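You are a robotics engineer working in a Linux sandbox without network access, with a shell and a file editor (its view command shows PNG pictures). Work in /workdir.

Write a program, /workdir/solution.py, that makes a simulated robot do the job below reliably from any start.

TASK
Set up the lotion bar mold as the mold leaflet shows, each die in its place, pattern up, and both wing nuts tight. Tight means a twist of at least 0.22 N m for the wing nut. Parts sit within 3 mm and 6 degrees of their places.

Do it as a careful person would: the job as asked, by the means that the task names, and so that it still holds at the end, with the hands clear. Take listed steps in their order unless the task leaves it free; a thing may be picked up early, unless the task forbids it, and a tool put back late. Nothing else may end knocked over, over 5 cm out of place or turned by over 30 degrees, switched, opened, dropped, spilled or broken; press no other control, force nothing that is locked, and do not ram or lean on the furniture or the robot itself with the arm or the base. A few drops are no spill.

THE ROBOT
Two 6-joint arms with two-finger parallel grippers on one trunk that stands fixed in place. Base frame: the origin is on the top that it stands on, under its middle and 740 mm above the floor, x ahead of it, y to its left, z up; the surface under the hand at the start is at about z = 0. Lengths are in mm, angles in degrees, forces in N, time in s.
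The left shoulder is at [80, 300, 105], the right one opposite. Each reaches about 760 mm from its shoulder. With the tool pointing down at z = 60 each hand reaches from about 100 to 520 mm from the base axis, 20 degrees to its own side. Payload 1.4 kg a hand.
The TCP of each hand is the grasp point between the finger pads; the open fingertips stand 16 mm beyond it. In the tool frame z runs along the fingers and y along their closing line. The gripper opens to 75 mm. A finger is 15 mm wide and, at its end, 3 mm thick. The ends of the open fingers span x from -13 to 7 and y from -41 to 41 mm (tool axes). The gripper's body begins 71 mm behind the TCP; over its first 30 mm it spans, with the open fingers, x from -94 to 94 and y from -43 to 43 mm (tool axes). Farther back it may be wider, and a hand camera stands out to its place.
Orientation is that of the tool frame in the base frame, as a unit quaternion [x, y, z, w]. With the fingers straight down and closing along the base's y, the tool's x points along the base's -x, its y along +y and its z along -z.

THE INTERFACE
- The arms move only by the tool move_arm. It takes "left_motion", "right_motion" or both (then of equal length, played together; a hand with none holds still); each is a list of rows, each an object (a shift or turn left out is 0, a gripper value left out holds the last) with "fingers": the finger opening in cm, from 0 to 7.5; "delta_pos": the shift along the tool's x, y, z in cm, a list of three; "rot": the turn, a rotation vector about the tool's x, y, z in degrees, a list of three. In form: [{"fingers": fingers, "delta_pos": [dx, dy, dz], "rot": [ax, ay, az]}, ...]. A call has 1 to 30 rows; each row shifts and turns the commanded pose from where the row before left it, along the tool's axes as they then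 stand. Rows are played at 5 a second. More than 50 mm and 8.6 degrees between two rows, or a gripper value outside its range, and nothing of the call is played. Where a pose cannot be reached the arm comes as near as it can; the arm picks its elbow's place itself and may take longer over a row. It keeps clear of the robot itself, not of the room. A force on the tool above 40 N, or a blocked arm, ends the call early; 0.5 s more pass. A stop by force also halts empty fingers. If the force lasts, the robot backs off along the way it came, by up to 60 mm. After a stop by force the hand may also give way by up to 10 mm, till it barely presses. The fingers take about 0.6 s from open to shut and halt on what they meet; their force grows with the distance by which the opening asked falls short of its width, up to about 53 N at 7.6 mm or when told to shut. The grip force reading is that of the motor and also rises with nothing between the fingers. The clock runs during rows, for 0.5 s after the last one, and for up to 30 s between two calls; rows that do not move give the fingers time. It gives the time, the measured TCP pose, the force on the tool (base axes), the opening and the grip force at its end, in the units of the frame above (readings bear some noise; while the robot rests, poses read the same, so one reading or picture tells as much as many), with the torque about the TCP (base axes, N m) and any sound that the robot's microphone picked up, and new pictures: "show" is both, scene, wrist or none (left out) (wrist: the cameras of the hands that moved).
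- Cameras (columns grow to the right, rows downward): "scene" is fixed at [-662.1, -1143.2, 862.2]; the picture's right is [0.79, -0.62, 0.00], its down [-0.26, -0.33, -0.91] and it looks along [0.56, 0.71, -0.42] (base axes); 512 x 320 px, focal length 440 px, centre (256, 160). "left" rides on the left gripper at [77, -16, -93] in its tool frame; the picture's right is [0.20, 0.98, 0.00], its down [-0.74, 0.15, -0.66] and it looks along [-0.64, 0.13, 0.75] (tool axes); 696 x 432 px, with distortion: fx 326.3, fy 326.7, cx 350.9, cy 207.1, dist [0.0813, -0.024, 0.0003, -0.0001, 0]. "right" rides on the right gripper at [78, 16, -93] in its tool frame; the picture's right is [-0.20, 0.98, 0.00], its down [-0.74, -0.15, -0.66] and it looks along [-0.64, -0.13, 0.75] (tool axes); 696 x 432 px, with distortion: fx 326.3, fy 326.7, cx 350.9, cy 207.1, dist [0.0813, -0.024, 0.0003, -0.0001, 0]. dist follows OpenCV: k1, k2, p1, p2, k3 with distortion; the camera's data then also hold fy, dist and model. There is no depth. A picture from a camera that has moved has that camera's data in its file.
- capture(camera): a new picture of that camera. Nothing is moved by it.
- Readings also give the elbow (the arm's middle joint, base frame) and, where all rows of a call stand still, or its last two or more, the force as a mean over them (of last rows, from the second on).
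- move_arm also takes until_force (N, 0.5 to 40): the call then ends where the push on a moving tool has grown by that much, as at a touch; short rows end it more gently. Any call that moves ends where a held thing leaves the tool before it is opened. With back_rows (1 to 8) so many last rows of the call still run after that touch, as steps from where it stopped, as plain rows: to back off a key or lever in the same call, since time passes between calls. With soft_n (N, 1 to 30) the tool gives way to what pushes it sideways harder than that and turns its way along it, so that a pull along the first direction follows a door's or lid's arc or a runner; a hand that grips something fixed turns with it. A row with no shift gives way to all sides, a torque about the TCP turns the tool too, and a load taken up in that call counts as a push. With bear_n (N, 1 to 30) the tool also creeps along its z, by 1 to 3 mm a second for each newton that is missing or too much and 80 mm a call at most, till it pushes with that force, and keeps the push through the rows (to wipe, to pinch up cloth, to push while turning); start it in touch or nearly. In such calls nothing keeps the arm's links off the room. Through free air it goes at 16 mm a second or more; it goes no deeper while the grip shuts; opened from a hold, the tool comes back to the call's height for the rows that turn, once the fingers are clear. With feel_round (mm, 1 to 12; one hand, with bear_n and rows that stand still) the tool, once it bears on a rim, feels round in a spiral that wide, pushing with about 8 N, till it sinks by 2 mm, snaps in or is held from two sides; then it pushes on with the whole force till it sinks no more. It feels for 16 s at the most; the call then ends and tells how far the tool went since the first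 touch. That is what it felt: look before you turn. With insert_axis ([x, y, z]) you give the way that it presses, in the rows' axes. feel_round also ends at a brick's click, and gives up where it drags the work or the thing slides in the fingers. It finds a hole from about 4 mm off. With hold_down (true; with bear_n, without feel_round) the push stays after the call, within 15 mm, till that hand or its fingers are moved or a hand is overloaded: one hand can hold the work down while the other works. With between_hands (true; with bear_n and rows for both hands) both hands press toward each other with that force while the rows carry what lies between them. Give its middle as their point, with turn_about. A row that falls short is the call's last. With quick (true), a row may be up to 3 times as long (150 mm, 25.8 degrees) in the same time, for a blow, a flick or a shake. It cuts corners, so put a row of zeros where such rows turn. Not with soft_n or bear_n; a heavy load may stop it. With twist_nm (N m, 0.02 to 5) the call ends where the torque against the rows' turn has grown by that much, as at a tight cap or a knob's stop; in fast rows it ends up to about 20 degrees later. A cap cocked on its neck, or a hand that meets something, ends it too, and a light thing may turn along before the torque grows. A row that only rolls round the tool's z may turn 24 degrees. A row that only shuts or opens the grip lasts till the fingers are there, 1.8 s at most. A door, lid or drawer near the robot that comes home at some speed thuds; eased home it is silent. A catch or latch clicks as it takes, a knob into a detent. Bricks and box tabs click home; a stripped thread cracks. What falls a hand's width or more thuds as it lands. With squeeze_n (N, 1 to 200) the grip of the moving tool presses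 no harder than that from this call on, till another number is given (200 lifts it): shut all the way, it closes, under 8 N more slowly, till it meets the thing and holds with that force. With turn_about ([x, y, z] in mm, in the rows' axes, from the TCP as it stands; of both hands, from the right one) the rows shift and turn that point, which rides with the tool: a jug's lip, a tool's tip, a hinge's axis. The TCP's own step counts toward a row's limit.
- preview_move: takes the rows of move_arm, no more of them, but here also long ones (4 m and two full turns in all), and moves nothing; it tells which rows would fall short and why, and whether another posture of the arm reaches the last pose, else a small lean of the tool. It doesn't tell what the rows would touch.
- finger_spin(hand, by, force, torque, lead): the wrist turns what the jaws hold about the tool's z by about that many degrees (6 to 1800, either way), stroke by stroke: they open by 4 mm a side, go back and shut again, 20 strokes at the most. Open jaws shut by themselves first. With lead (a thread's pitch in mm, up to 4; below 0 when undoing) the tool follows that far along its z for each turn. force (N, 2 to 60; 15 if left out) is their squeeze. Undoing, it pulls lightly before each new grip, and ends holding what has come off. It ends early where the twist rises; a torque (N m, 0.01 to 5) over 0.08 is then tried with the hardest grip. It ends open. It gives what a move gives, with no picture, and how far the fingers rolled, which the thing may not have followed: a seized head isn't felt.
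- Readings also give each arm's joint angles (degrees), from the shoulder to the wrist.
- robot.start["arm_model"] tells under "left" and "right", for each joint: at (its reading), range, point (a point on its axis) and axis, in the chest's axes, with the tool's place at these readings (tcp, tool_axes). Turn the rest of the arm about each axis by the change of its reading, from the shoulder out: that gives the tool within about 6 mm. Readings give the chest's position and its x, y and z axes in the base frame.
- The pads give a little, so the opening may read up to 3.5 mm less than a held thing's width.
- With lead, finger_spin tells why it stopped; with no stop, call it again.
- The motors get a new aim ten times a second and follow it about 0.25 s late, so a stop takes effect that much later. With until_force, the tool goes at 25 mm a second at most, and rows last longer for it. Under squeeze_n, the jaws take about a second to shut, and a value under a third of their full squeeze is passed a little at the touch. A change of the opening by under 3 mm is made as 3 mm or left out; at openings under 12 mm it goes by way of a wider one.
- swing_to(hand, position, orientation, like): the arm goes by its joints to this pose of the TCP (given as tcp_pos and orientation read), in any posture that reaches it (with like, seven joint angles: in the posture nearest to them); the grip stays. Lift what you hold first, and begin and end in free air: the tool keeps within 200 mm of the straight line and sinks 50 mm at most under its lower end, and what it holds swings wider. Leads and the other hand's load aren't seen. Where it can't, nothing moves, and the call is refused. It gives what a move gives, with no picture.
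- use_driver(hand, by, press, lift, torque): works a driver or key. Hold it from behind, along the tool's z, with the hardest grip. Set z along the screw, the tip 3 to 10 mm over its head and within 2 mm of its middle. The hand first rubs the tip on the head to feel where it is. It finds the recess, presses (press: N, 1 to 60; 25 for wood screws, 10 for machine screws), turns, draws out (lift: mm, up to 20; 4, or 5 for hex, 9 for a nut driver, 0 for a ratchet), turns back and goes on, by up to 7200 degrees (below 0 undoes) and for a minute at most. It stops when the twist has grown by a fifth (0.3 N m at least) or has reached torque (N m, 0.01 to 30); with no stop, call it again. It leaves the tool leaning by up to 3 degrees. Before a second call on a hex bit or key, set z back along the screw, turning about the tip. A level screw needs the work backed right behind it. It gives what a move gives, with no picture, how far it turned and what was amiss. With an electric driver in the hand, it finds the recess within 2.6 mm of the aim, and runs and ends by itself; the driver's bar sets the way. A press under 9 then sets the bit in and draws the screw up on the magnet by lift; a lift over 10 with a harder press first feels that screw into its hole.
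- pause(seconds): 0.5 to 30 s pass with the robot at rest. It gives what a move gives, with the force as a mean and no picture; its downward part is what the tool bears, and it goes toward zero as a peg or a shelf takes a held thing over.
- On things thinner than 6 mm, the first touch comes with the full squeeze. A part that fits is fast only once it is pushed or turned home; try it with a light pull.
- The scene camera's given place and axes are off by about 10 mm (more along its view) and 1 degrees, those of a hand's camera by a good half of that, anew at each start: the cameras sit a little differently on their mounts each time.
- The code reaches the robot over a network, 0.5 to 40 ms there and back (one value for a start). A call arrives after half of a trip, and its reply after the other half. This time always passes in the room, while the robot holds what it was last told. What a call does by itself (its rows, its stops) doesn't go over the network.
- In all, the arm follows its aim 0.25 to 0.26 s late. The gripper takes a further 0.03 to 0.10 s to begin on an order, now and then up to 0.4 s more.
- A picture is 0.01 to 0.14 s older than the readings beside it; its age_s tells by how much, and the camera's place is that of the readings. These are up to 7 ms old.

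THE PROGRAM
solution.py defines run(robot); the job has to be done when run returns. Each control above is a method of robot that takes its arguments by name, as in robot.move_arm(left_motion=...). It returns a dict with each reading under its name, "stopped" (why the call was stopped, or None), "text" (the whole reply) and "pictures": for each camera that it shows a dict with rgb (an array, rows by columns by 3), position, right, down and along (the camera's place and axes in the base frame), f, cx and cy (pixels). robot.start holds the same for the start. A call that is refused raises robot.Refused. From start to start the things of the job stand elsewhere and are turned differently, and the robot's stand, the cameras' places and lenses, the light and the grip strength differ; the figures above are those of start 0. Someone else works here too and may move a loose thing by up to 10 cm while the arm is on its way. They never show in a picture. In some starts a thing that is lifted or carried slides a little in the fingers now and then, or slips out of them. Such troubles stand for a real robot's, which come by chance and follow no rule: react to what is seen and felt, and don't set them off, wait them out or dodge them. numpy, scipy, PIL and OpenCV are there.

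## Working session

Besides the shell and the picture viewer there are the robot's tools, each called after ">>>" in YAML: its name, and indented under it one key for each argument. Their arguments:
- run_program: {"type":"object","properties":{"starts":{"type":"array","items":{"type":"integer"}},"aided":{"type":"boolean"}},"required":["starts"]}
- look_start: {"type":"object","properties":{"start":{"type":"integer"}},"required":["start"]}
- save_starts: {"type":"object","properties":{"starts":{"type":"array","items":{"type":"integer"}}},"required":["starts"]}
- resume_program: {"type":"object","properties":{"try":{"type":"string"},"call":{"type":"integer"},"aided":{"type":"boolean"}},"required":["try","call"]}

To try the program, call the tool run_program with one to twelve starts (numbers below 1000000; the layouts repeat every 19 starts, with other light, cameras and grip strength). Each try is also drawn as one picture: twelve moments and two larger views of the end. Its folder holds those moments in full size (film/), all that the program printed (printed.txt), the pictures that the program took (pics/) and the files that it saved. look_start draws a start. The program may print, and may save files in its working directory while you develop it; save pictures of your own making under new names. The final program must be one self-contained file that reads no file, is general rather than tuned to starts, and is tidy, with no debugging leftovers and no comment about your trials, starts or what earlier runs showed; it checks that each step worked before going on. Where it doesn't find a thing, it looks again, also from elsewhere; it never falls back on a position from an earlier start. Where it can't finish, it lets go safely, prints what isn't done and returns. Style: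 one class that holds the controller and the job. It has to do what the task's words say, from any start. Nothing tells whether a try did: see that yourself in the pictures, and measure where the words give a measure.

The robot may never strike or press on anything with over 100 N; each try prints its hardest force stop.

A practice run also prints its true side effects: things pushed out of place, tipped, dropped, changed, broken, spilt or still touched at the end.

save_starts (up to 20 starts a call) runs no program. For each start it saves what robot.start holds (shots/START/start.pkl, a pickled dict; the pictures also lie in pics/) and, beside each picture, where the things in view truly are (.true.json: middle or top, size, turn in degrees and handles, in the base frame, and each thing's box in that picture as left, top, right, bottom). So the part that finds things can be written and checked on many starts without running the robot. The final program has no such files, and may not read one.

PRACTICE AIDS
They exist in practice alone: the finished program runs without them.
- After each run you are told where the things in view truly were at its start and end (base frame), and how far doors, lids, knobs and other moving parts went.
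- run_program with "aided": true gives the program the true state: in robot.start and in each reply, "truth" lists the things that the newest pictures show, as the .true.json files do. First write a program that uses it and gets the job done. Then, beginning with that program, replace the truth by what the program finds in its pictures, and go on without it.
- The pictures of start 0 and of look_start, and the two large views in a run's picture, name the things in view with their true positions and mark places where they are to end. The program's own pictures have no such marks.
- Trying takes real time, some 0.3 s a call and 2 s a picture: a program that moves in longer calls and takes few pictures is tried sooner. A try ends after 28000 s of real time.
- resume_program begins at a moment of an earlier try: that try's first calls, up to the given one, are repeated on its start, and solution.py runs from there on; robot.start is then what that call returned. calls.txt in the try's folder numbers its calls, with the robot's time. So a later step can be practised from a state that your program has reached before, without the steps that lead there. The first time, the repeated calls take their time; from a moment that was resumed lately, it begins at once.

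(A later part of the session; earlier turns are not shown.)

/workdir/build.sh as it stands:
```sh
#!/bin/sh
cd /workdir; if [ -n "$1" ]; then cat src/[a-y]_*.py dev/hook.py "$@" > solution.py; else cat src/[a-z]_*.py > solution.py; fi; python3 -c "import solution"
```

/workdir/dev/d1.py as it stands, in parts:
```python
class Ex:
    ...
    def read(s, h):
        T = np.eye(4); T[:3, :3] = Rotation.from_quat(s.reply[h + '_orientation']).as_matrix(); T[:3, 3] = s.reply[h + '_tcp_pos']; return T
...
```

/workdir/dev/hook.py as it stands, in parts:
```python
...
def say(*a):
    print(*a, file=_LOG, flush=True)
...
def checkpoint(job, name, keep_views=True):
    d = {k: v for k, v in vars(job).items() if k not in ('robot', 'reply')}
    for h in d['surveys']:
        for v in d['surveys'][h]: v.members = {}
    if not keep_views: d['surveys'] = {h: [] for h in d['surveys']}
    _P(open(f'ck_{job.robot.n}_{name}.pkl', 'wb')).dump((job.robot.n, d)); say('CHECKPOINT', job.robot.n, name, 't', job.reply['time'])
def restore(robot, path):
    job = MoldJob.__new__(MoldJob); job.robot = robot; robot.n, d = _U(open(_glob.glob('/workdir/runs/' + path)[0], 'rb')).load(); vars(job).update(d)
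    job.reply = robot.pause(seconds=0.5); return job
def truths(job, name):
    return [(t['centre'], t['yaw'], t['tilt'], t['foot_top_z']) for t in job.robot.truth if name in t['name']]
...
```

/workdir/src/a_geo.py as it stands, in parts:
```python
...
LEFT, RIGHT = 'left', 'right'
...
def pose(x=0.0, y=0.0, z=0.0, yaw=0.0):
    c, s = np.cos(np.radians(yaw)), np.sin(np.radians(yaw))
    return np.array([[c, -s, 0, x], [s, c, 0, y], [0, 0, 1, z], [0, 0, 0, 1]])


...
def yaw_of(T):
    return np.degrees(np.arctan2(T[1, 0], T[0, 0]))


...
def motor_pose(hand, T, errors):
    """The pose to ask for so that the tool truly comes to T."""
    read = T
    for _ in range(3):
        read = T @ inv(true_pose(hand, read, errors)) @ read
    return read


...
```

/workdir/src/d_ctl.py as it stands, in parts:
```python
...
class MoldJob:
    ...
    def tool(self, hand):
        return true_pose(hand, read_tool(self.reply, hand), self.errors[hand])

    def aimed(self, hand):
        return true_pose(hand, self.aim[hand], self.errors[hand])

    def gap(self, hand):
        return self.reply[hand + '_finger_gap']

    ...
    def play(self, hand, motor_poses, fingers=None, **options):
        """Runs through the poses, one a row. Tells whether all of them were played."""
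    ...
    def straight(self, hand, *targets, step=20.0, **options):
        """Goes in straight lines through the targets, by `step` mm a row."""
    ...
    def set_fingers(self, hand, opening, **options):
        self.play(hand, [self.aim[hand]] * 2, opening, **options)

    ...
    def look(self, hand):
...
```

View /workdir/g.png

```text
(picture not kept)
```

```bash
cd /workdir; cat > dev/x2.py <<'E'
@guarded
def run(robot):
    job = restore(robot, '023_start20/ck_544_lined.pkl'); h = LEFT
    nut = lambda: [t for t in truths(job, 'nut') if t[0][2] > 40]
    def rolls(A, angles, dz=0): return [motor_pose(h, A @ pose(z=dz * (k + 1) / len(angles), yaw=a), job.errors[h]) for k, a in enumerate(angles)]
    def st(note):
        r = job.reply; T = inv(job.plate) @ job.tool(h); say(note, T[:3, 3], round(yaw_of(T), 1), 'F', r['left_contact_force'], 'M', r['left_ft_torque'][2], 'gap', job.gap(h), r['stopped'] or '', nut())
    A = job.aimed(h); st('hover')
    job.play(h, rolls(A, np.linspace(0, -40, 6)[1:])); A = job.aimed(h); st('wound')
    job.straight(h, pose(z=-4) @ A, step=2); job.look(h); st('down')
    A = job.aimed(h)
    for k in range(3):
        job.play(h, rolls(job.aimed(h), np.linspace(0, 60, 9)[1:], 0.2)); job.look(h); st('turn')
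    job.straight(h, pose(z=5) @ job.aimed(h), step=2); job.look(h); st('pull')
    job.straight(h, pose(z=-5) @ job.aimed(h), step=2); st('back')
    job.held[h] = None
    for k in range(6):
        B = job.aimed(h); job.set_fingers(h, 52)
        job.play(h, rolls(B, np.linspace(0, -180, 9)[1:]), quick=True); job.look(h); st('rewound')
        job.set_fingers(h, 0); st('shut')
        job.play(h, rolls(job.aimed(h), np.linspace(0, 180, 9)[1:], 0.625), quick=True); st('turned')
    checkpoint(job, 'six', False)
E
./build.sh dev/x2.py
```

```text
(no output)
```

>>> resume_program:
  try: "023_start20"
  call: 544
  aided: true

```text
start 20: the program ran to its end; ended at 750 s after 43 calls; force stops 0; side effects: mold plate is still touched; picture: runs/024_start20/film.png
truly, at the start (base frame, mm): mold plate middle [293.0, 201.0, 43.0], turned 55.0 degrees; honeycomb die middle [230.0, -126.0, 12.0], turned -85.0 degrees; flower die middle [238.0, -213.0, 12.0], turned -85.0 degrees; leaf die middle [222.0, -38.0, 12.0], turned -85.0 degrees; grooved side wall middle [290.0, 531.0, 28.0], turned -86.0 degrees; grooved side wall middle [360.0, 536.0, 28.0], turned -86.0 degrees; divider middle [380.0, -13.0, 25.0], turned -85.0 degrees; divider middle [386.0, -78.0, 25.0], turned -85.0 degrees; divider middle [392.0, -144.0, 25.0], turned -85.0 degrees; divider middle [398.0, -210.0, 25.0], turned -85.0 degrees; clamp frame middle [450.0, 543.0, 19.0], turned -86.0 degrees; wing nut middle [300.0, -69.0, 16.0], turned -85.0 degrees; wing nut middle [309.0, -169.0, 16.0], turned -85.0 degrees; mold die tray middle [309.0, -118.0, 7.0], turned -85.0 degrees; mold leaflet middle [637.0, 430.0, 133.0], turned -90.0 degrees; mold wall tray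 middle [375.0, 537.0, 8.0], turned -86.0 degrees
truly, at the end (base frame, mm): mold plate middle [292.0, 201.0, 43.0], turned 55.0 degrees; honeycomb die middle [260.0, 155.0, 24.0], turned -125.0 degrees; flower die middle [292.0, 201.0, 24.0], turned 55.0 degrees; leaf die middle [324.0, 247.0, 24.0], turned 55.0 degrees; grooved side wall middle [312.0, 187.0, 34.0], turned 55.0 degrees; grooved side wall middle [273.0, 214.0, 34.0], turned -125.0 degrees; divider middle [309.0, 224.0, 37.0], turned 55.0 degrees; divider middle [276.0, 178.0, 37.0], turned 55.0 degrees; divider middle [341.0, 269.0, 37.0], turned 55.0 degrees; clamp frame middle [292.0, 200.0, 61.0], turned -125.0 degrees; wing nut middle [300.0, -70.0, 16.0], turned -85.0 degrees; wing nut middle [370.0, 404.0, 14.0], turned -50.0 degrees; mold die tray middle [309.0, -119.0, 7.0], turned -85.0 degrees; mold wall tray middle [375.0, 537.0, 8.0], turned -86.0 degrees; mold leaflet middle [637.0, 430.0, 133.0], turned -90.0 degrees; stick leaflet middle [637.0, -20.0, 133.0], turned -90.0 degrees
```

```bash
cd /workdir; cut -c1-170 runs/024_start20/dev.txt
```

```text
hover [108.67   0.89  87.58] 179.6 F [1.5, -0.2, 0.4] M 0.01 gap 16.8  [([355.0, 292.0, 97.0], 54.0, 1, [87.0, 108.0])]
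wound [108.01   0.59  86.74] -140.7 F [-2.6, -0.6, -1.1] M -0.04 gap 16.8  [([354.0, 292.0, 97.0], 94.0, 1, [86.0, 108.0])]
down [107.91  -0.29  84.23] -140.6 F [1.1, 0.3, 1.5] M -0.03 gap 16.8  [([355.0, 291.0, 94.0], 94.0, 1, [83.0, 105.0])]
turn [108.36   0.24  83.7 ] 159.7 F [1.0, 0.7, -0.2] M 0.04 gap 16.8  [([356.0, 291.0, 93.0], 35.0, 1, [82.0, 104.0])]
turn [109.39   1.35  82.84] 99.8 F [1.9, 0.6, 0.3] M 0.06 gap 16.8  [([356.0, 290.0, 93.0], -25.0, 1, [82.0, 104.0])]
turn [110.79   0.69  83.05] 39.8 F [0.0, 1.9, -0.5] M 0.04 gap 16.8  [([355.0, 290.0, 93.0], -85.0, 2, [82.0, 104.0])]
pull [109.04   1.4   86.95] 39.4 F [0.9, 0.7, -0.9] M -0.01 gap 16.8  [([354.0, 289.0, 97.0], -86.0, 1, [86.0, 108.0])]
back [108.93   1.75  84.75] 39.4 F [3.1, -0.6, 6.3] M 0.0 gap 16.8  [([353.0, 289.0, 95.0], -86.0, 1, [84.0, 106.0])]
rewound [108.42   0.37  82.17] -140.6 F [2.6, 0.7, -0.1] M -0.01 gap 51.8  [([339.0, 293.0, 73.0], -75.0, 90, [58.0, 89.0])]
shut [109.14  -0.47  81.92] -140.7 F [-0.6, -0.4, 0.4] M 0.05 gap 6.8  [([339.0, 293.0, 73.0], -75.0, 90, [58.0, 89.0])]
turned [110.35  -0.02  81.86] 40.6 F [4.0, -0.7, 1.4] M 0.23 gap 7.1  [([339.0, 293.0, 73.0], -75.0, 90, [58.0, 89.0])]
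rewound [109.1    0.45  81.16] -140.7 F [3.8, 0.2, 1.3] M -0.03 gap 51.6  [([338.0, 293.0, 73.0], -72.0, 90, [58.0, 89.0])]
shut [109.56  -0.55  81.54] -140.6 F [-1.6, -0.6, 0.0] M 0.03 gap 6.8  [([346.0, 302.0, 73.0], -118.0, 90, [57.0, 90.0])]
turned [110.19  -0.13  81.56] 40.6 F [3.8, 0.3, 0.4] M 0.22 gap 7.1  [([346.0, 302.0, 73.0], -118.0, 90, [57.0, 90.0])]
rewound [109.13   0.59  80.76] -141.0 F [3.1, 0.2, 0.9] M -0.02 gap 51.6  [([345.0, 302.0, 73.0], -116.0, 90, [57.0, 90.0])]
shut [109.33  -0.23  81.14] -140.5 F [2.1, 0.7, 1.6] M -0.01 gap 6.8  []
turned [110.4    0.25  81.16] 40.5 F [-1.3, 1.3, -0.1] M 0.24 gap 7.1  []
rewound [108.91   0.03  79.85] -140.7 F [3.1, 0.2, 0.5] M -0.06 gap 51.6  []
shut [109.31  -0.52  80.34] -140.7 F [0.4, -0.1, 0.4] M 0.03 gap 6.8  []
turned [110.02  -0.04  80.26] 40.7 F [4.9, 0.6, 0.3] M 0.22 gap 7.1  []
rewound [108.32   0.71  79.27] -141.0 F [2.3, 0.8, 0.9] M -0.05 gap 51.8  []
shut [109.44  -0.56  80.25] -140.4 F [2.4, -0.6, 1.1] M -0.04 gap 6.8  []
turned [110.98   0.49  79.46] 40.7 F [-2.2, 0.0, 0.4] M 0.21 gap 7.1  []
rewound [108.26  -0.06  79.16] -141.0 F [3.2, 0.3, 0.6] M -0.03 gap 52.6  []
shut [109.43  -0.35  79.05] -140.6 F [2.3, -1.2, 0.6] M 0.02 gap 6.8  []
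turned [110.     0.15  78.95] 40.6 F [3.2, -1.4, 3.5] M 0.22 gap 7.1  []
CHECKPOINT 587 six t 749.9
```

```bash
cd /workdir; python3 - <<'E'
s=open('dev/x2.py').read()
a=s.index("    job.straight(h, pose(z=-4)"); b=s.index("    job.held[h] = None")
s=s[:a]+'''    for k in range(4): job.straight(h, pose(z=-2.2) @ job.aimed(h), step=2); job.look(h); st('down')
    for k in range(3):
        job.play(h, rolls(job.aimed(h), np.linspace(0, 60, 9)[1:], 0.2)); job.look(h); st('turn')
    job.straight(h, pose(z=5) @ job.aimed(h), step=2); job.look(h); st('pull')
    job.straight(h, pose(z=-3) @ job.aimed(h), step=2); st('back')
'''+s[b:].replace("st('shut')","pass").replace("range(6)","range(5)")
open('dev/x2.py','w').write(s)
E
./build.sh dev/x2.py
```

```text
(no output)
```

>>> resume_program:
  try: "023_start20"
  call: 544
  aided: true

```text
start 20: the program ran to its end; ended at 745 s after 44 calls; force stops 0; side effects: mold nut1 is still touched; picture: runs/025_start20/film.png
truly, at the start (base frame, mm): mold plate middle [293.0, 201.0, 43.0], turned 55.0 degrees; honeycomb die middle [230.0, -126.0, 12.0], turned -85.0 degrees; flower die middle [238.0, -213.0, 12.0], turned -85.0 degrees; leaf die middle [222.0, -38.0, 12.0], turned -85.0 degrees; grooved side wall middle [290.0, 531.0, 28.0], turned -86.0 degrees; grooved side wall middle [360.0, 536.0, 28.0], turned -86.0 degrees; divider middle [380.0, -13.0, 25.0], turned -85.0 degrees; divider middle [386.0, -78.0, 25.0], turned -85.0 degrees; divider middle [392.0, -144.0, 25.0], turned -85.0 degrees; divider middle [398.0, -210.0, 25.0], turned -85.0 degrees; clamp frame middle [450.0, 543.0, 19.0], turned -86.0 degrees; wing nut middle [300.0, -69.0, 16.0], turned -85.0 degrees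; wing nut middle [309.0, -169.0, 16.0], turned -85.0 degrees; mold die tray middle [309.0, -118.0, 7.0], turned -85.0 degrees; mold leaflet middle [637.0, 430.0, 133.0], turned -90.0 degrees; mold wall tray middle [375.0, 537.0, 8.0], turned -86.0 degrees
truly, at the end (base frame, mm): mold plate middle [293.0, 201.0, 43.0], turned 55.0 degrees; honeycomb die middle [260.0, 155.0, 24.0], turned -125.0 degrees; flower die middle [292.0, 201.0, 24.0], turned 55.0 degrees; leaf die middle [324.0, 247.0, 24.0], turned 55.0 degrees; grooved side wall middle [312.0, 187.0, 34.0], turned 55.0 degrees; grooved side wall middle [273.0, 214.0, 34.0], turned -125.0 degrees; divider middle [309.0, 224.0, 37.0], turned 55.0 degrees; divider middle [276.0, 178.0, 37.0], turned 55.0 degrees; divider middle [341.0, 269.0, 37.0], turned 55.0 degrees; clamp frame middle [292.0, 200.0, 61.0], turned -125.0 degrees; wing nut middle [300.0, -70.0, 16.0], turned -85.0 degrees; wing nut middle [355.0, 291.0, 80.0], turned 104.0 degrees; mold die tray middle [309.0, -119.0, 7.0], turned -85.0 degrees; mold wall tray middle [375.0, 537.0, 8.0], turned -86.0 degrees; mold leaflet middle [637.0, 430.0, 133.0], turned -90.0 degrees; stick leaflet middle [637.0, -20.0, 133.0], turned -90.0 degrees
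```

```bash
cd /workdir; cut -c1-170 runs/025_start20/dev.txt
```

```text
hover [108.63   0.61  87.47] 179.5 F [1.2, -0.3, 0.1] M -0.01 gap 16.8  [([355.0, 292.0, 97.0], 54.0, 1, [87.0, 108.0])]
wound [108.18   0.35  86.74] -140.7 F [-3.9, 0.6, -1.7] M -0.04 gap 16.8  [([354.0, 292.0, 97.0], 94.0, 1, [86.0, 108.0])]
down [107.45   0.52  85.55] -140.6 F [-0.1, 0.1, 1.0] M -0.05 gap 16.8  [([353.0, 292.0, 95.0], 94.0, 1, [85.0, 106.0])]
down [107.84   0.66  85.06] -140.6 F [1.9, 1.0, 6.4] M 0.02 gap 16.8  [([353.0, 292.0, 95.0], 94.0, 1, [85.0, 106.0])]
down [107.4    0.58  84.65] -140.5 F [0.5, 1.5, 9.8] M -0.01 gap 16.8  [([353.0, 292.0, 95.0], 94.0, 1, [85.0, 106.0])]
down [107.33   0.51  84.24] -140.6 F [-3.1, 1.8, 13.2] M 0.05 gap 16.8  [([353.0, 291.0, 95.0], 94.0, 2, [85.0, 106.0])]
turn [108.38   0.24  78.8 ] 159.6 F [-2.7, 0.4, -1.3] M 0.04 gap 16.8  [([356.0, 291.0, 89.0], 35.0, 1, [78.0, 100.0])]
turn [109.18   1.33  78.74] 99.5 F [0.0, 0.9, -0.6] M 0.02 gap 16.8  [([356.0, 290.0, 89.0], -26.0, 1, [78.0, 100.0])]
turn [110.89   0.75  78.14] 39.7 F [2.1, 0.8, 0.4] M 0.05 gap 16.8  [([355.0, 290.0, 88.0], -85.0, 1, [78.0, 99.0])]
pull [110.85   0.95  82.25] 39.7 F [-0.1, 1.0, -2.8] M 0.0 gap 16.8  [([355.0, 290.0, 92.0], -85.0, 1, [81.0, 103.0])]
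back [110.92   0.85  80.85] 39.7 F [2.1, 0.5, 0.9] M 0.01 gap 16.8  [([355.0, 290.0, 91.0], -85.0, 1, [80.0, 102.0])]
rewound [109.16   1.06  79.46] -140.8 F [-1.9, -0.4, 0.1] M -0.07 gap 51.8  [([356.0, 291.0, 83.0], -85.0, 0, [72.0, 93.0])]
turned [110.78  -0.16  78.75] 39.7 F [5.6, -0.1, 0.8] M 0.05 gap 16.8  [([356.0, 291.0, 82.0], 96.0, 0, [72.0, 93.0])]
rewound [109.01  -0.27  79.36] -140.8 F [3.4, -0.5, 1.2] M -0.06 gap 51.8  [([356.0, 291.0, 82.0], 96.0, 0, [72.0, 93.0])]
turned [111.04   0.74  78.34] 40.1 F [2.9, 1.3, -0.9] M 0.07 gap 16.8  [([356.0, 291.0, 82.0], -83.0, 0, [71.0, 92.0])]
rewound [108.67   0.2   78.44] -140.7 F [3.1, -0.3, 0.1] M -0.08 gap 51.8  [([356.0, 291.0, 82.0], -83.0, 0, [71.0, 92.0])]
turned [111.11   0.79  78.24] 39.9 F [1.4, -1.0, 0.3] M 0.07 gap 16.7  [([355.0, 291.0, 81.0], 99.0, 0, [71.0, 92.0])]
rewound [108.74   0.46  77.35] -140.8 F [0.4, -0.5, 0.2] M -0.08 gap 51.7  [([355.0, 291.0, 81.0], 99.0, 0, [71.0, 92.0])]
turned [111.41   0.71  76.54] 39.9 F [3.4, 1.1, 0.8] M 0.1 gap 16.7  [([355.0, 291.0, 81.0], -79.0, 0, [70.0, 91.0])]
rewound [109.62   0.08  76.56] -140.7 F [-1.8, -1.5, -0.9] M -0.04 gap 51.7  [([355.0, 291.0, 81.0], -79.0, 0, [70.0, 91.0])]
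turned [111.07   0.83  76.14] 39.8 F [1.2, 1.6, 0.0] M 0.11 gap 16.6  [([355.0, 291.0, 80.0], 104.0, 0, [69.0, 90.0])]
CHECKPOINT 588 six t 744.8
```

```bash
cd /workdir; ls; wc -l src/* dev/*; cat build.sh; cat src/a_geo.py src/b_cam.py
```

```text
build.sh
dev
g.png
g2.png
pics
runs
shots
solution.py
src
start0
      155 src/a_geo.py
      130 src/b_cam.py
      250 src/c_fit.py
      268 src/d_ctl.py
      304 src/e_job.py
      106 dev/ba.py
       11 dev/cal.pkl
       53 dev/d1.py
       20 dev/dv.py
       20 dev/e1.py
       54 dev/e2.py
       36 dev/e3.py
       40 dev/e4.py
       13 dev/f1.py
       66 dev/fing.pkl
     5061 dev/fits.pkl
       21 dev/fr.py
       14 dev/grid.py
   493510 dev/hist.pkl
       65 dev/hook.py
       24 dev/kin.py
      686 dev/kin2.pkl
      235 dev/kincal.pkl
       22 dev/lay.py
        3 dev/lg.sh
       50 dev/lib0.py
       15 dev/m1.py
       32 dev/mk.py
       12 dev/p1.py
       32 dev/p2.py
       16 dev/p3.py
       16 dev/p4.py
       29 dev/p5.py
       25 dev/p6.py
       24 dev/p7.py
   148623 dev/plate1.pkl
       34 dev/rp.py
       13 dev/t1.py
       67 dev/t10.py
       71 dev/t11.py
       11 dev/t2.py
       12 dev/t3.py
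       39 dev/t4.py
        9 dev/t5.py
       16 dev/t6.py
       42 dev/t7.py
       39 dev/t8.py
       14 dev/t9.py
       26 dev/vz.py
       10 dev/x1.py
       21 dev/x2.py
   650465 total
#!/bin/sh
cd /workdir; if [ -n "$1" ]; then cat src/[a-y]_*.py dev/hook.py "$@" > solution.py; else cat src/[a-z]_*.py > solution.py; fi; python3 -c "import solution"
"""Sets up the lotion bar mold: dies, walls, dividers, clamp frame and wing nuts.

The right hand brings the small parts within reach of the left hand, which assembles.
Everything is found with the hand cameras, by fitting box models to the pictures.
Poses are 4 x 4 matrices; lengths are in mm and angles in degrees.
"""
from collections import namedtuple
from itertools import product
from types import SimpleNamespace

import cv2
import numpy as np
from numpy.linalg import inv, norm
from scipy.optimize import least_squares
from scipy.spatial.transform import Rotation

LEFT, RIGHT = 'left', 'right'
OTHER = {LEFT: RIGHT, RIGHT: LEFT}


# ---------------------------------------------------------------- poses

def pose(x=0.0, y=0.0, z=0.0, yaw=0.0):
    c, s = np.cos(np.radians(yaw)), np.sin(np.radians(yaw))
    return np.array([[c, -s, 0, x], [s, c, 0, y], [0, 0, 1, z], [0, 0, 0, 1]])


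def exp_pose(step):
    """The pose of a shift and a rotation vector."""
    T = np.eye(4)
    T[:3, :3] = cv2.Rodrigues(np.radians(np.array(step[3:], float)))[0]
    T[:3, 3] = step[:3]
    return T


def log_pose(T):
    return np.r_[T[:3, 3], Rotation.from_matrix(T[:3, :3]).as_rotvec(degrees=True)]


def tilt(x=0.0, y=0.0):
    return exp_pose([0, 0, 0, x, y, 0])


def apply(T, points):
    return np.asarray(points, float) @ T[:3, :3].T + T[:3, 3]


def yaw_of(T):
    return np.degrees(np.arctan2(T[1, 0], T[0, 0]))


def wrap(angle, period=360):
    return (angle + period / 2) % period - period / 2


def level(T, z=None):
    """The pose with its tilt taken out, and at height z if that is given."""
    return pose(T[0, 3], T[1, 3], T[2, 3] if z is None else z, yaw_of(T))


def apart(A, B):
    return norm(A[:2, 3] - B[:2, 3])


DOWN = np.diag([-1.0, 1.0, -1.0, 1.0])  # the tool with its fingers down, facing +x


# ---------------------------------------------------------------- the arms

ARM_BASE = {LEFT: np.array([60.0, 300.0, 105.0]), RIGHT: np.array([60.0, -300.0, 105.0])}
MIRROR = {LEFT: -1, RIGHT: 1}
SHOULDER, UPPER_ARM, FOREARM, WRIST_LINK, ELBOW_BEND = 20.0, 264.0, 252.2, 74.2, np.radians(13.76)
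WRIST_TO_TCP = np.array([44.4, 0.0, 166.0])
JOINT_MIN = np.array([-148.0, -88, 2, -88, 2, -118])
JOINT_MAX = np.array([173.0, 118, 175, 88, 178, 118])


def forward_kinematics(hand, joints):
    pan, lift, elbow, bend, swing, roll = np.radians(joints)
    side = MIRROR[hand]
    out = np.array([np.cos(pan), side * np.sin(pan), 0])
    across = np.array([-out[1], out[0], 0])

    def ray(angle):
        return np.sin(angle) * out + [0, 0, np.cos(angle)]

    total = lift + elbow + bend
    wrist = (ARM_BASE[hand] + SHOULDER * out + UPPER_ARM * ray(lift)
             + FOREARM * ray(lift + elbow - ELBOW_BEND) + WRIST_LINK * ray(total))
    z = np.sin(swing) * ray(total) + side * np.cos(swing) * across
    ahead = ray(total - np.pi / 2)
    x = -np.cos(roll) * ahead - side * np.sin(roll) * np.cross(z, ahead)
    T = np.eye(4)
    T[:3, :3] = np.c_[x, np.cross(z, x), z]
    T[:3, 3] = wrist + T[:3, :3] @ WRIST_TO_TCP
    return T


def inverse_kinematics(hand, T):
    """Joint angles for a tool pose; beyond reach the elbow comes out straight."""
    side = MIRROR[hand]
    wrist = apply(T, -WRIST_TO_TCP) - ARM_BASE[hand]
    pan = np.arctan2(wrist[1], wrist[0])
    out = np.array([np.cos(pan), np.sin(pan), 0])
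    x, z = T[:3, 0], T[:3, 2]
    total = np.arctan2(z @ out, z[2]) % (2 * np.pi)
    swing = np.arccos(np.clip(side * (z[1] * out[0] - z[0] * out[1]), -1, 1))
    r = norm(wrist[:2]) - SHOULDER - WRIST_LINK * np.sin(total)
    h = wrist[2] - WRIST_LINK * np.cos(total)
    fold = np.arccos(np.clip((r * r + h * h - UPPER_ARM ** 2 - FOREARM ** 2) / (2 * UPPER_ARM * FOREARM), -1, 1))
    lift = np.arctan2(r, h) - np.arctan2(FOREARM * np.sin(fold), UPPER_ARM + FOREARM * np.cos(fold))
    elbow = fold + ELBOW_BEND
    ahead = -np.cos(total) * out + [0, 0, np.sin(total)]
    roll = np.arctan2(np.cross(x, ahead) @ z, -ahead @ x)
    return np.degrees([side * pan, lift, elbow, total - lift - elbow, swing, side * roll])


def joint_margin(joints):
    """Degrees left to the nearest joint limit or to a stretched elbow."""
    return min((joints - JOINT_MIN).min(), (JOINT_MAX - joints).min(), joints[2] - 25)


# How large an arm's errors may be: joint zeros, sag of two joints, height and tilt of its foot, camera mount.
ERROR_SPREAD = np.array([1.5, 1.5, 1.5, 2.5, 2, 2.5, 0.7, 0.7, 5, 0.5, 0.5, 0.4, 0.2, 0.5, 0.25, 0.25, 0.25])


def true_pose(hand, read, errors):
    """Where the tool is when its pose is read as `read`."""
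    joints = inverse_kinematics(hand, read)
    upper = UPPER_ARM * np.sin(np.radians(joints[1])) - 60
    fore = FOREARM * np.sin(np.radians(joints[1] + joints[2]) - ELBOW_BEND) - 220
    sag = [0, errors[6] * (upper + 0.6 * fore) / 300, errors[7] * fore / 500, 0, 0, 0]
    foot = pose(*ARM_BASE[hand][:2]) @ exp_pose([0, 0, *errors[8:11], 0]) @ pose(*-ARM_BASE[hand][:2])
    return foot @ forward_kinematics(hand, joints + errors[:6] + sag) @ inv(forward_kinematics(hand, joints)) @ read


def motor_pose(hand, T, errors):
    """The pose to ask for so that the tool truly comes to T."""
    read = T
    for _ in range(3):
        read = T @ inv(true_pose(hand, read, errors)) @ read
    return read


def polar_pose(hand, azimuth, radius, z, pitch=0.0, roll=0.0):
    """A tool pose told from the foot of the arm; pitch tips the fingers outward."""
    return (pose(*ARM_BASE[hand][:2], 0, azimuth) @ pose(radius, 0, z) @ tilt(y=-pitch)
            @ pose(yaw=roll) @ DOWN)


def bearing(hand, T):
    """Azimuth and radius of a pose, told from the foot of the arm."""
    x, y = T[:2, 3] - ARM_BASE[hand][:2]
    return np.degrees(np.arctan2(y, x)), np.hypot(x, y)


# ---------------------------------------------------------------- pictures

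# The outline of a finger in the tool frame, with y counted from its inner face.
FINGER_OUTLINE = np.array([[7.4, 22.48, -48], [7.13, 7.56, -11.67], [7.04, 2.73, 16.12],
                           [5.7, 0.19, 16.57], [-6.75, -0.36, 13.73], [-29.7, 0.9, -12.5]])
FINGER_WAIST = [[7.2, 7.6, -11.7], [7.2, 0, -11.7], [-29, 0, -11.7], [-22, 5, -11.7]]
FINGER_SOLIDS = [np.array(FINGER_WAIST + [[7.1, 0, 16.6], [7.1, 2.8, 16.2], [-7, 0, 14]]),
                 np.array(FINGER_WAIST + [[7.4, 24, -51], [7.4, 24, -65], [7.4, 0, -65], [-80, 0, -68], [-45, 1, -30]])]
GRIPPER_BODY = np.array(list(product([7], [-50, 50], [-55, -95])))


def project(view, points):
    """Pixels of points that are given in the camera's frame."""
    return points[..., :2] / np.maximum(points[..., 2:], 1) * view.focal + view.centre


def sample(image, pixels):
    flat = pixels.reshape(len(pixels), -1, 2).astype(np.float32)
    values = cv2.remap(image, flat[..., 0], flat[..., 1], cv2.INTER_LINEAR, borderMode=cv2.BORDER_CONSTANT)
    return values.reshape(pixels.shape[:-1] + image.shape[2:])


def paint(image, pixels, value=1):
    """Fills the convex hull of some pixels."""
    corners = np.round(np.clip(pixels, -1e5, 1e5) * 16).astype(np.int32)
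    cv2.fillConvexPoly(image, cv2.convexHull(corners), value, shift=4)


def develop(picture):
    """A picture without its distortion, in linear light."""
    focal = np.array([picture['f'], picture['fy']])
    centre = np.array([picture['cx'], picture['cy']]) - 0.5
    K = np.array([[focal[0], 0, centre[0]], [0, focal[1], centre[1]], [0, 0, 1]])
    rows, columns = picture['rgb'].shape[:2]
    maps = cv2.initUndistortRectifyMap(K, np.array(picture['dist'], float), None, K, (columns, rows), cv2.CV_32FC1)
    light = ((picture['rgb'] / 255) ** 2.2).astype(np.float32)
    light = np.maximum(cv2.GaussianBlur(cv2.remap(light, *maps, cv2.INTER_CUBIC), (0, 0), 0.7), 0)
    inside = (maps[0] > 3) & (maps[0] < columns - 4) & (maps[1] > 3) & (maps[1] < rows - 4)
    return SimpleNamespace(focal=focal, centre=centre, light=light, clear=inside.astype(np.float32), members={})


def mask_gripper(view, mount, gap):
    """Strikes the fingers and the gripper's body from the usable pixels."""
    covered = np.zeros(view.clear.shape, np.uint8)
    solids = [(solid + [0, gap / 2, 0]) * [1, side, 1] for solid in FINGER_SOLIDS for side in (-1, 1)]
    for solid in solids + [GRIPPER_BODY]:
        paint(covered, project(view, apply(inv(mount), solid)))
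    view.clear *= 1 - cv2.dilate(covered, np.ones((7, 7)))


def find_edges(view, pixels, normals, reach, member=None, plain=None):
    """Looks along the normals for the edge that leads out of the pixels of `member`.

    Where `plain` is set any edge will do. Gives the distance to each edge and a weight, which is 0 where there is none.
    """
    steps = np.arange(-reach - 3, reach + 3.1, 0.5)
    line = pixels[:, None] + steps[:, None] * normals[:, None]
    along = normals[:, None, ::-1] * [-1.2, 1.2]
    light = sum(sample(view.light, line + k * along) for k in (-1, 0, 1)) / 3
    slope = np.zeros(line.shape[:2])
    slope[:, 1:-1] = norm(light[:, 2:] - light[:, :-2], axis=2)
    contrast = slope / (norm(light, axis=2) + 0.01)
    peak = (slope >= np.roll(slope, 1, 1)) & (slope > np.roll(slope, -1, 1)) & (abs(steps) <= reach)
    score = peak * (contrast > 0.05) * np.minimum(contrast / 0.15, 1) * (sample(view.clear, line) > 0.99)
    if member is not None:
        share = sum(sample(member, line + k * along) for k in (-1, 0, 1)) / 3
        drop = sum(np.roll(share, k, 1) - np.roll(share, -k, 1) for k in (3, 4, 5)) / 3
        score *= np.where(plain[:, None], 0.7, drop * (drop > 0.25))
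    best = (score * np.exp(-(steps / reach) ** 2)).argmax(1).clip(1, len(steps) - 2)
    rows = np.arange(len(pixels))
    before, top, after = (slope[rows, best + k] for k in (-1, 0, 1))
    fine = 0.25 * (before - after) / np.minimum(before - 2 * top + after, -1e-9)
    return steps[best] + fine.clip(-0.5, 0.5), score[rows, best]


def image_motion(view, T, points, directions):
    """Pixels and edge normals of model points, and how a small move of the model shifts them."""
    seen = apply(T, points)
    pixels = project(view, seen)
    normals = project(view, apply(T, points + 0.1 * directions[0])) - pixels
    normals = normals[:, ::-1] * [-1, 1] / (norm(normals, axis=1, keepdims=True) + 1e-12)
    outward = project(view, apply(T, points + 0.1 * directions[1])) - pixels
    normals *= np.sign((normals * outward).sum(1, keepdims=True))
    scaled = normals * view.focal
    gradient = np.c_[scaled, -(scaled * seen[:, :2]).sum(1) / seen[:, 2]] / seen[:, 2:] @ T[:3, :3]
    return pixels, normals, np.c_[gradient, np.radians(np.cross(points, gradient))]


def fit_mount(view, nominal, gap):
    """The camera's true pose in the tool frame, from the outline of the open fingers."""
    points, tangents = [], []
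    for side in (-1, 1):
        corners = (FINGER_OUTLINE + [0, gap / 2, 0]) * [1, side, 1]
        for a, b, count in zip(corners, corners[1:], (16, 12, 2, 6, 14)):
            points += [a + t * (b - a) for t in np.linspace(0, 1, count + 2)[1:-1]]
            tangents += [side * (b - a) / norm(b - a)] * count
    points, tangents = np.array(points), np.array(tangents)
    directions = np.array([tangents, np.cross(tangents, nominal[:3, 3] - points) / 100])
    normals = image_motion(view, inv(nominal), points, directions)[1]
    shade = np.log(cv2.GaussianBlur(view.light.max(2), (0, 0), 1) + 0.002)
    shifts = np.array(list(product(range(-14, 15), range(-14, 15), range(-24, 25, 2))), float)
    pixels = project(view, apply(inv(nominal), points) + shifts[:, None])
    step = (sample(shade, pixels + 3 * normals) - sample(shade, pixels - 3 * normals)).clip(-0.8, 0.8).mean(1)
    T = exp_pose([*shifts[step.argmax()], 0, 0, 0]) @ inv(nominal)
    stiffness = np.diag(1 / np.array([5, 4, 6, 0.5, 0.5, 0.5]) ** 2)
    for reach in (6, 4, 3, 3, 2, 2, 2):
        pixels, normals, J = image_motion(view, T, points, directions)
        offset, weight = find_edges(view, pixels, normals, reach)
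        weight *= sample(shade, pixels + 3 * normals) > sample(shade, pixels - 3 * normals)
        weight /= (1 + (offset / (0.2 * reach)) ** 2) * 0.4 ** 2
        T = T @ exp_pose(np.linalg.solve(J.T * weight @ J + stiffness,
                                         J.T @ (weight * offset) - stiffness @ log_pose(nominal @ T)))
    return inv(T), np.mean((weight > 0) & (abs(offset) < 0.7))


def read_tool(reply, hand):
    """The tool's pose as the motors tell it."""
    T = np.eye(4)
    T[:3, :3] = Rotation.from_quat(reply[hand + '_orientation']).as_matrix()
    T[:3, 3] = reply[hand + '_tcp_pos']
    return T


def read_camera(picture):
    """The camera's pose as the motors tell it."""
    T = np.eye(4)
    T[:3, :3] = Rotation.from_matrix(np.c_[picture['right'], picture['down'], picture['along']]).as_matrix()
    T[:3, 3] = picture['position']
    return T
```

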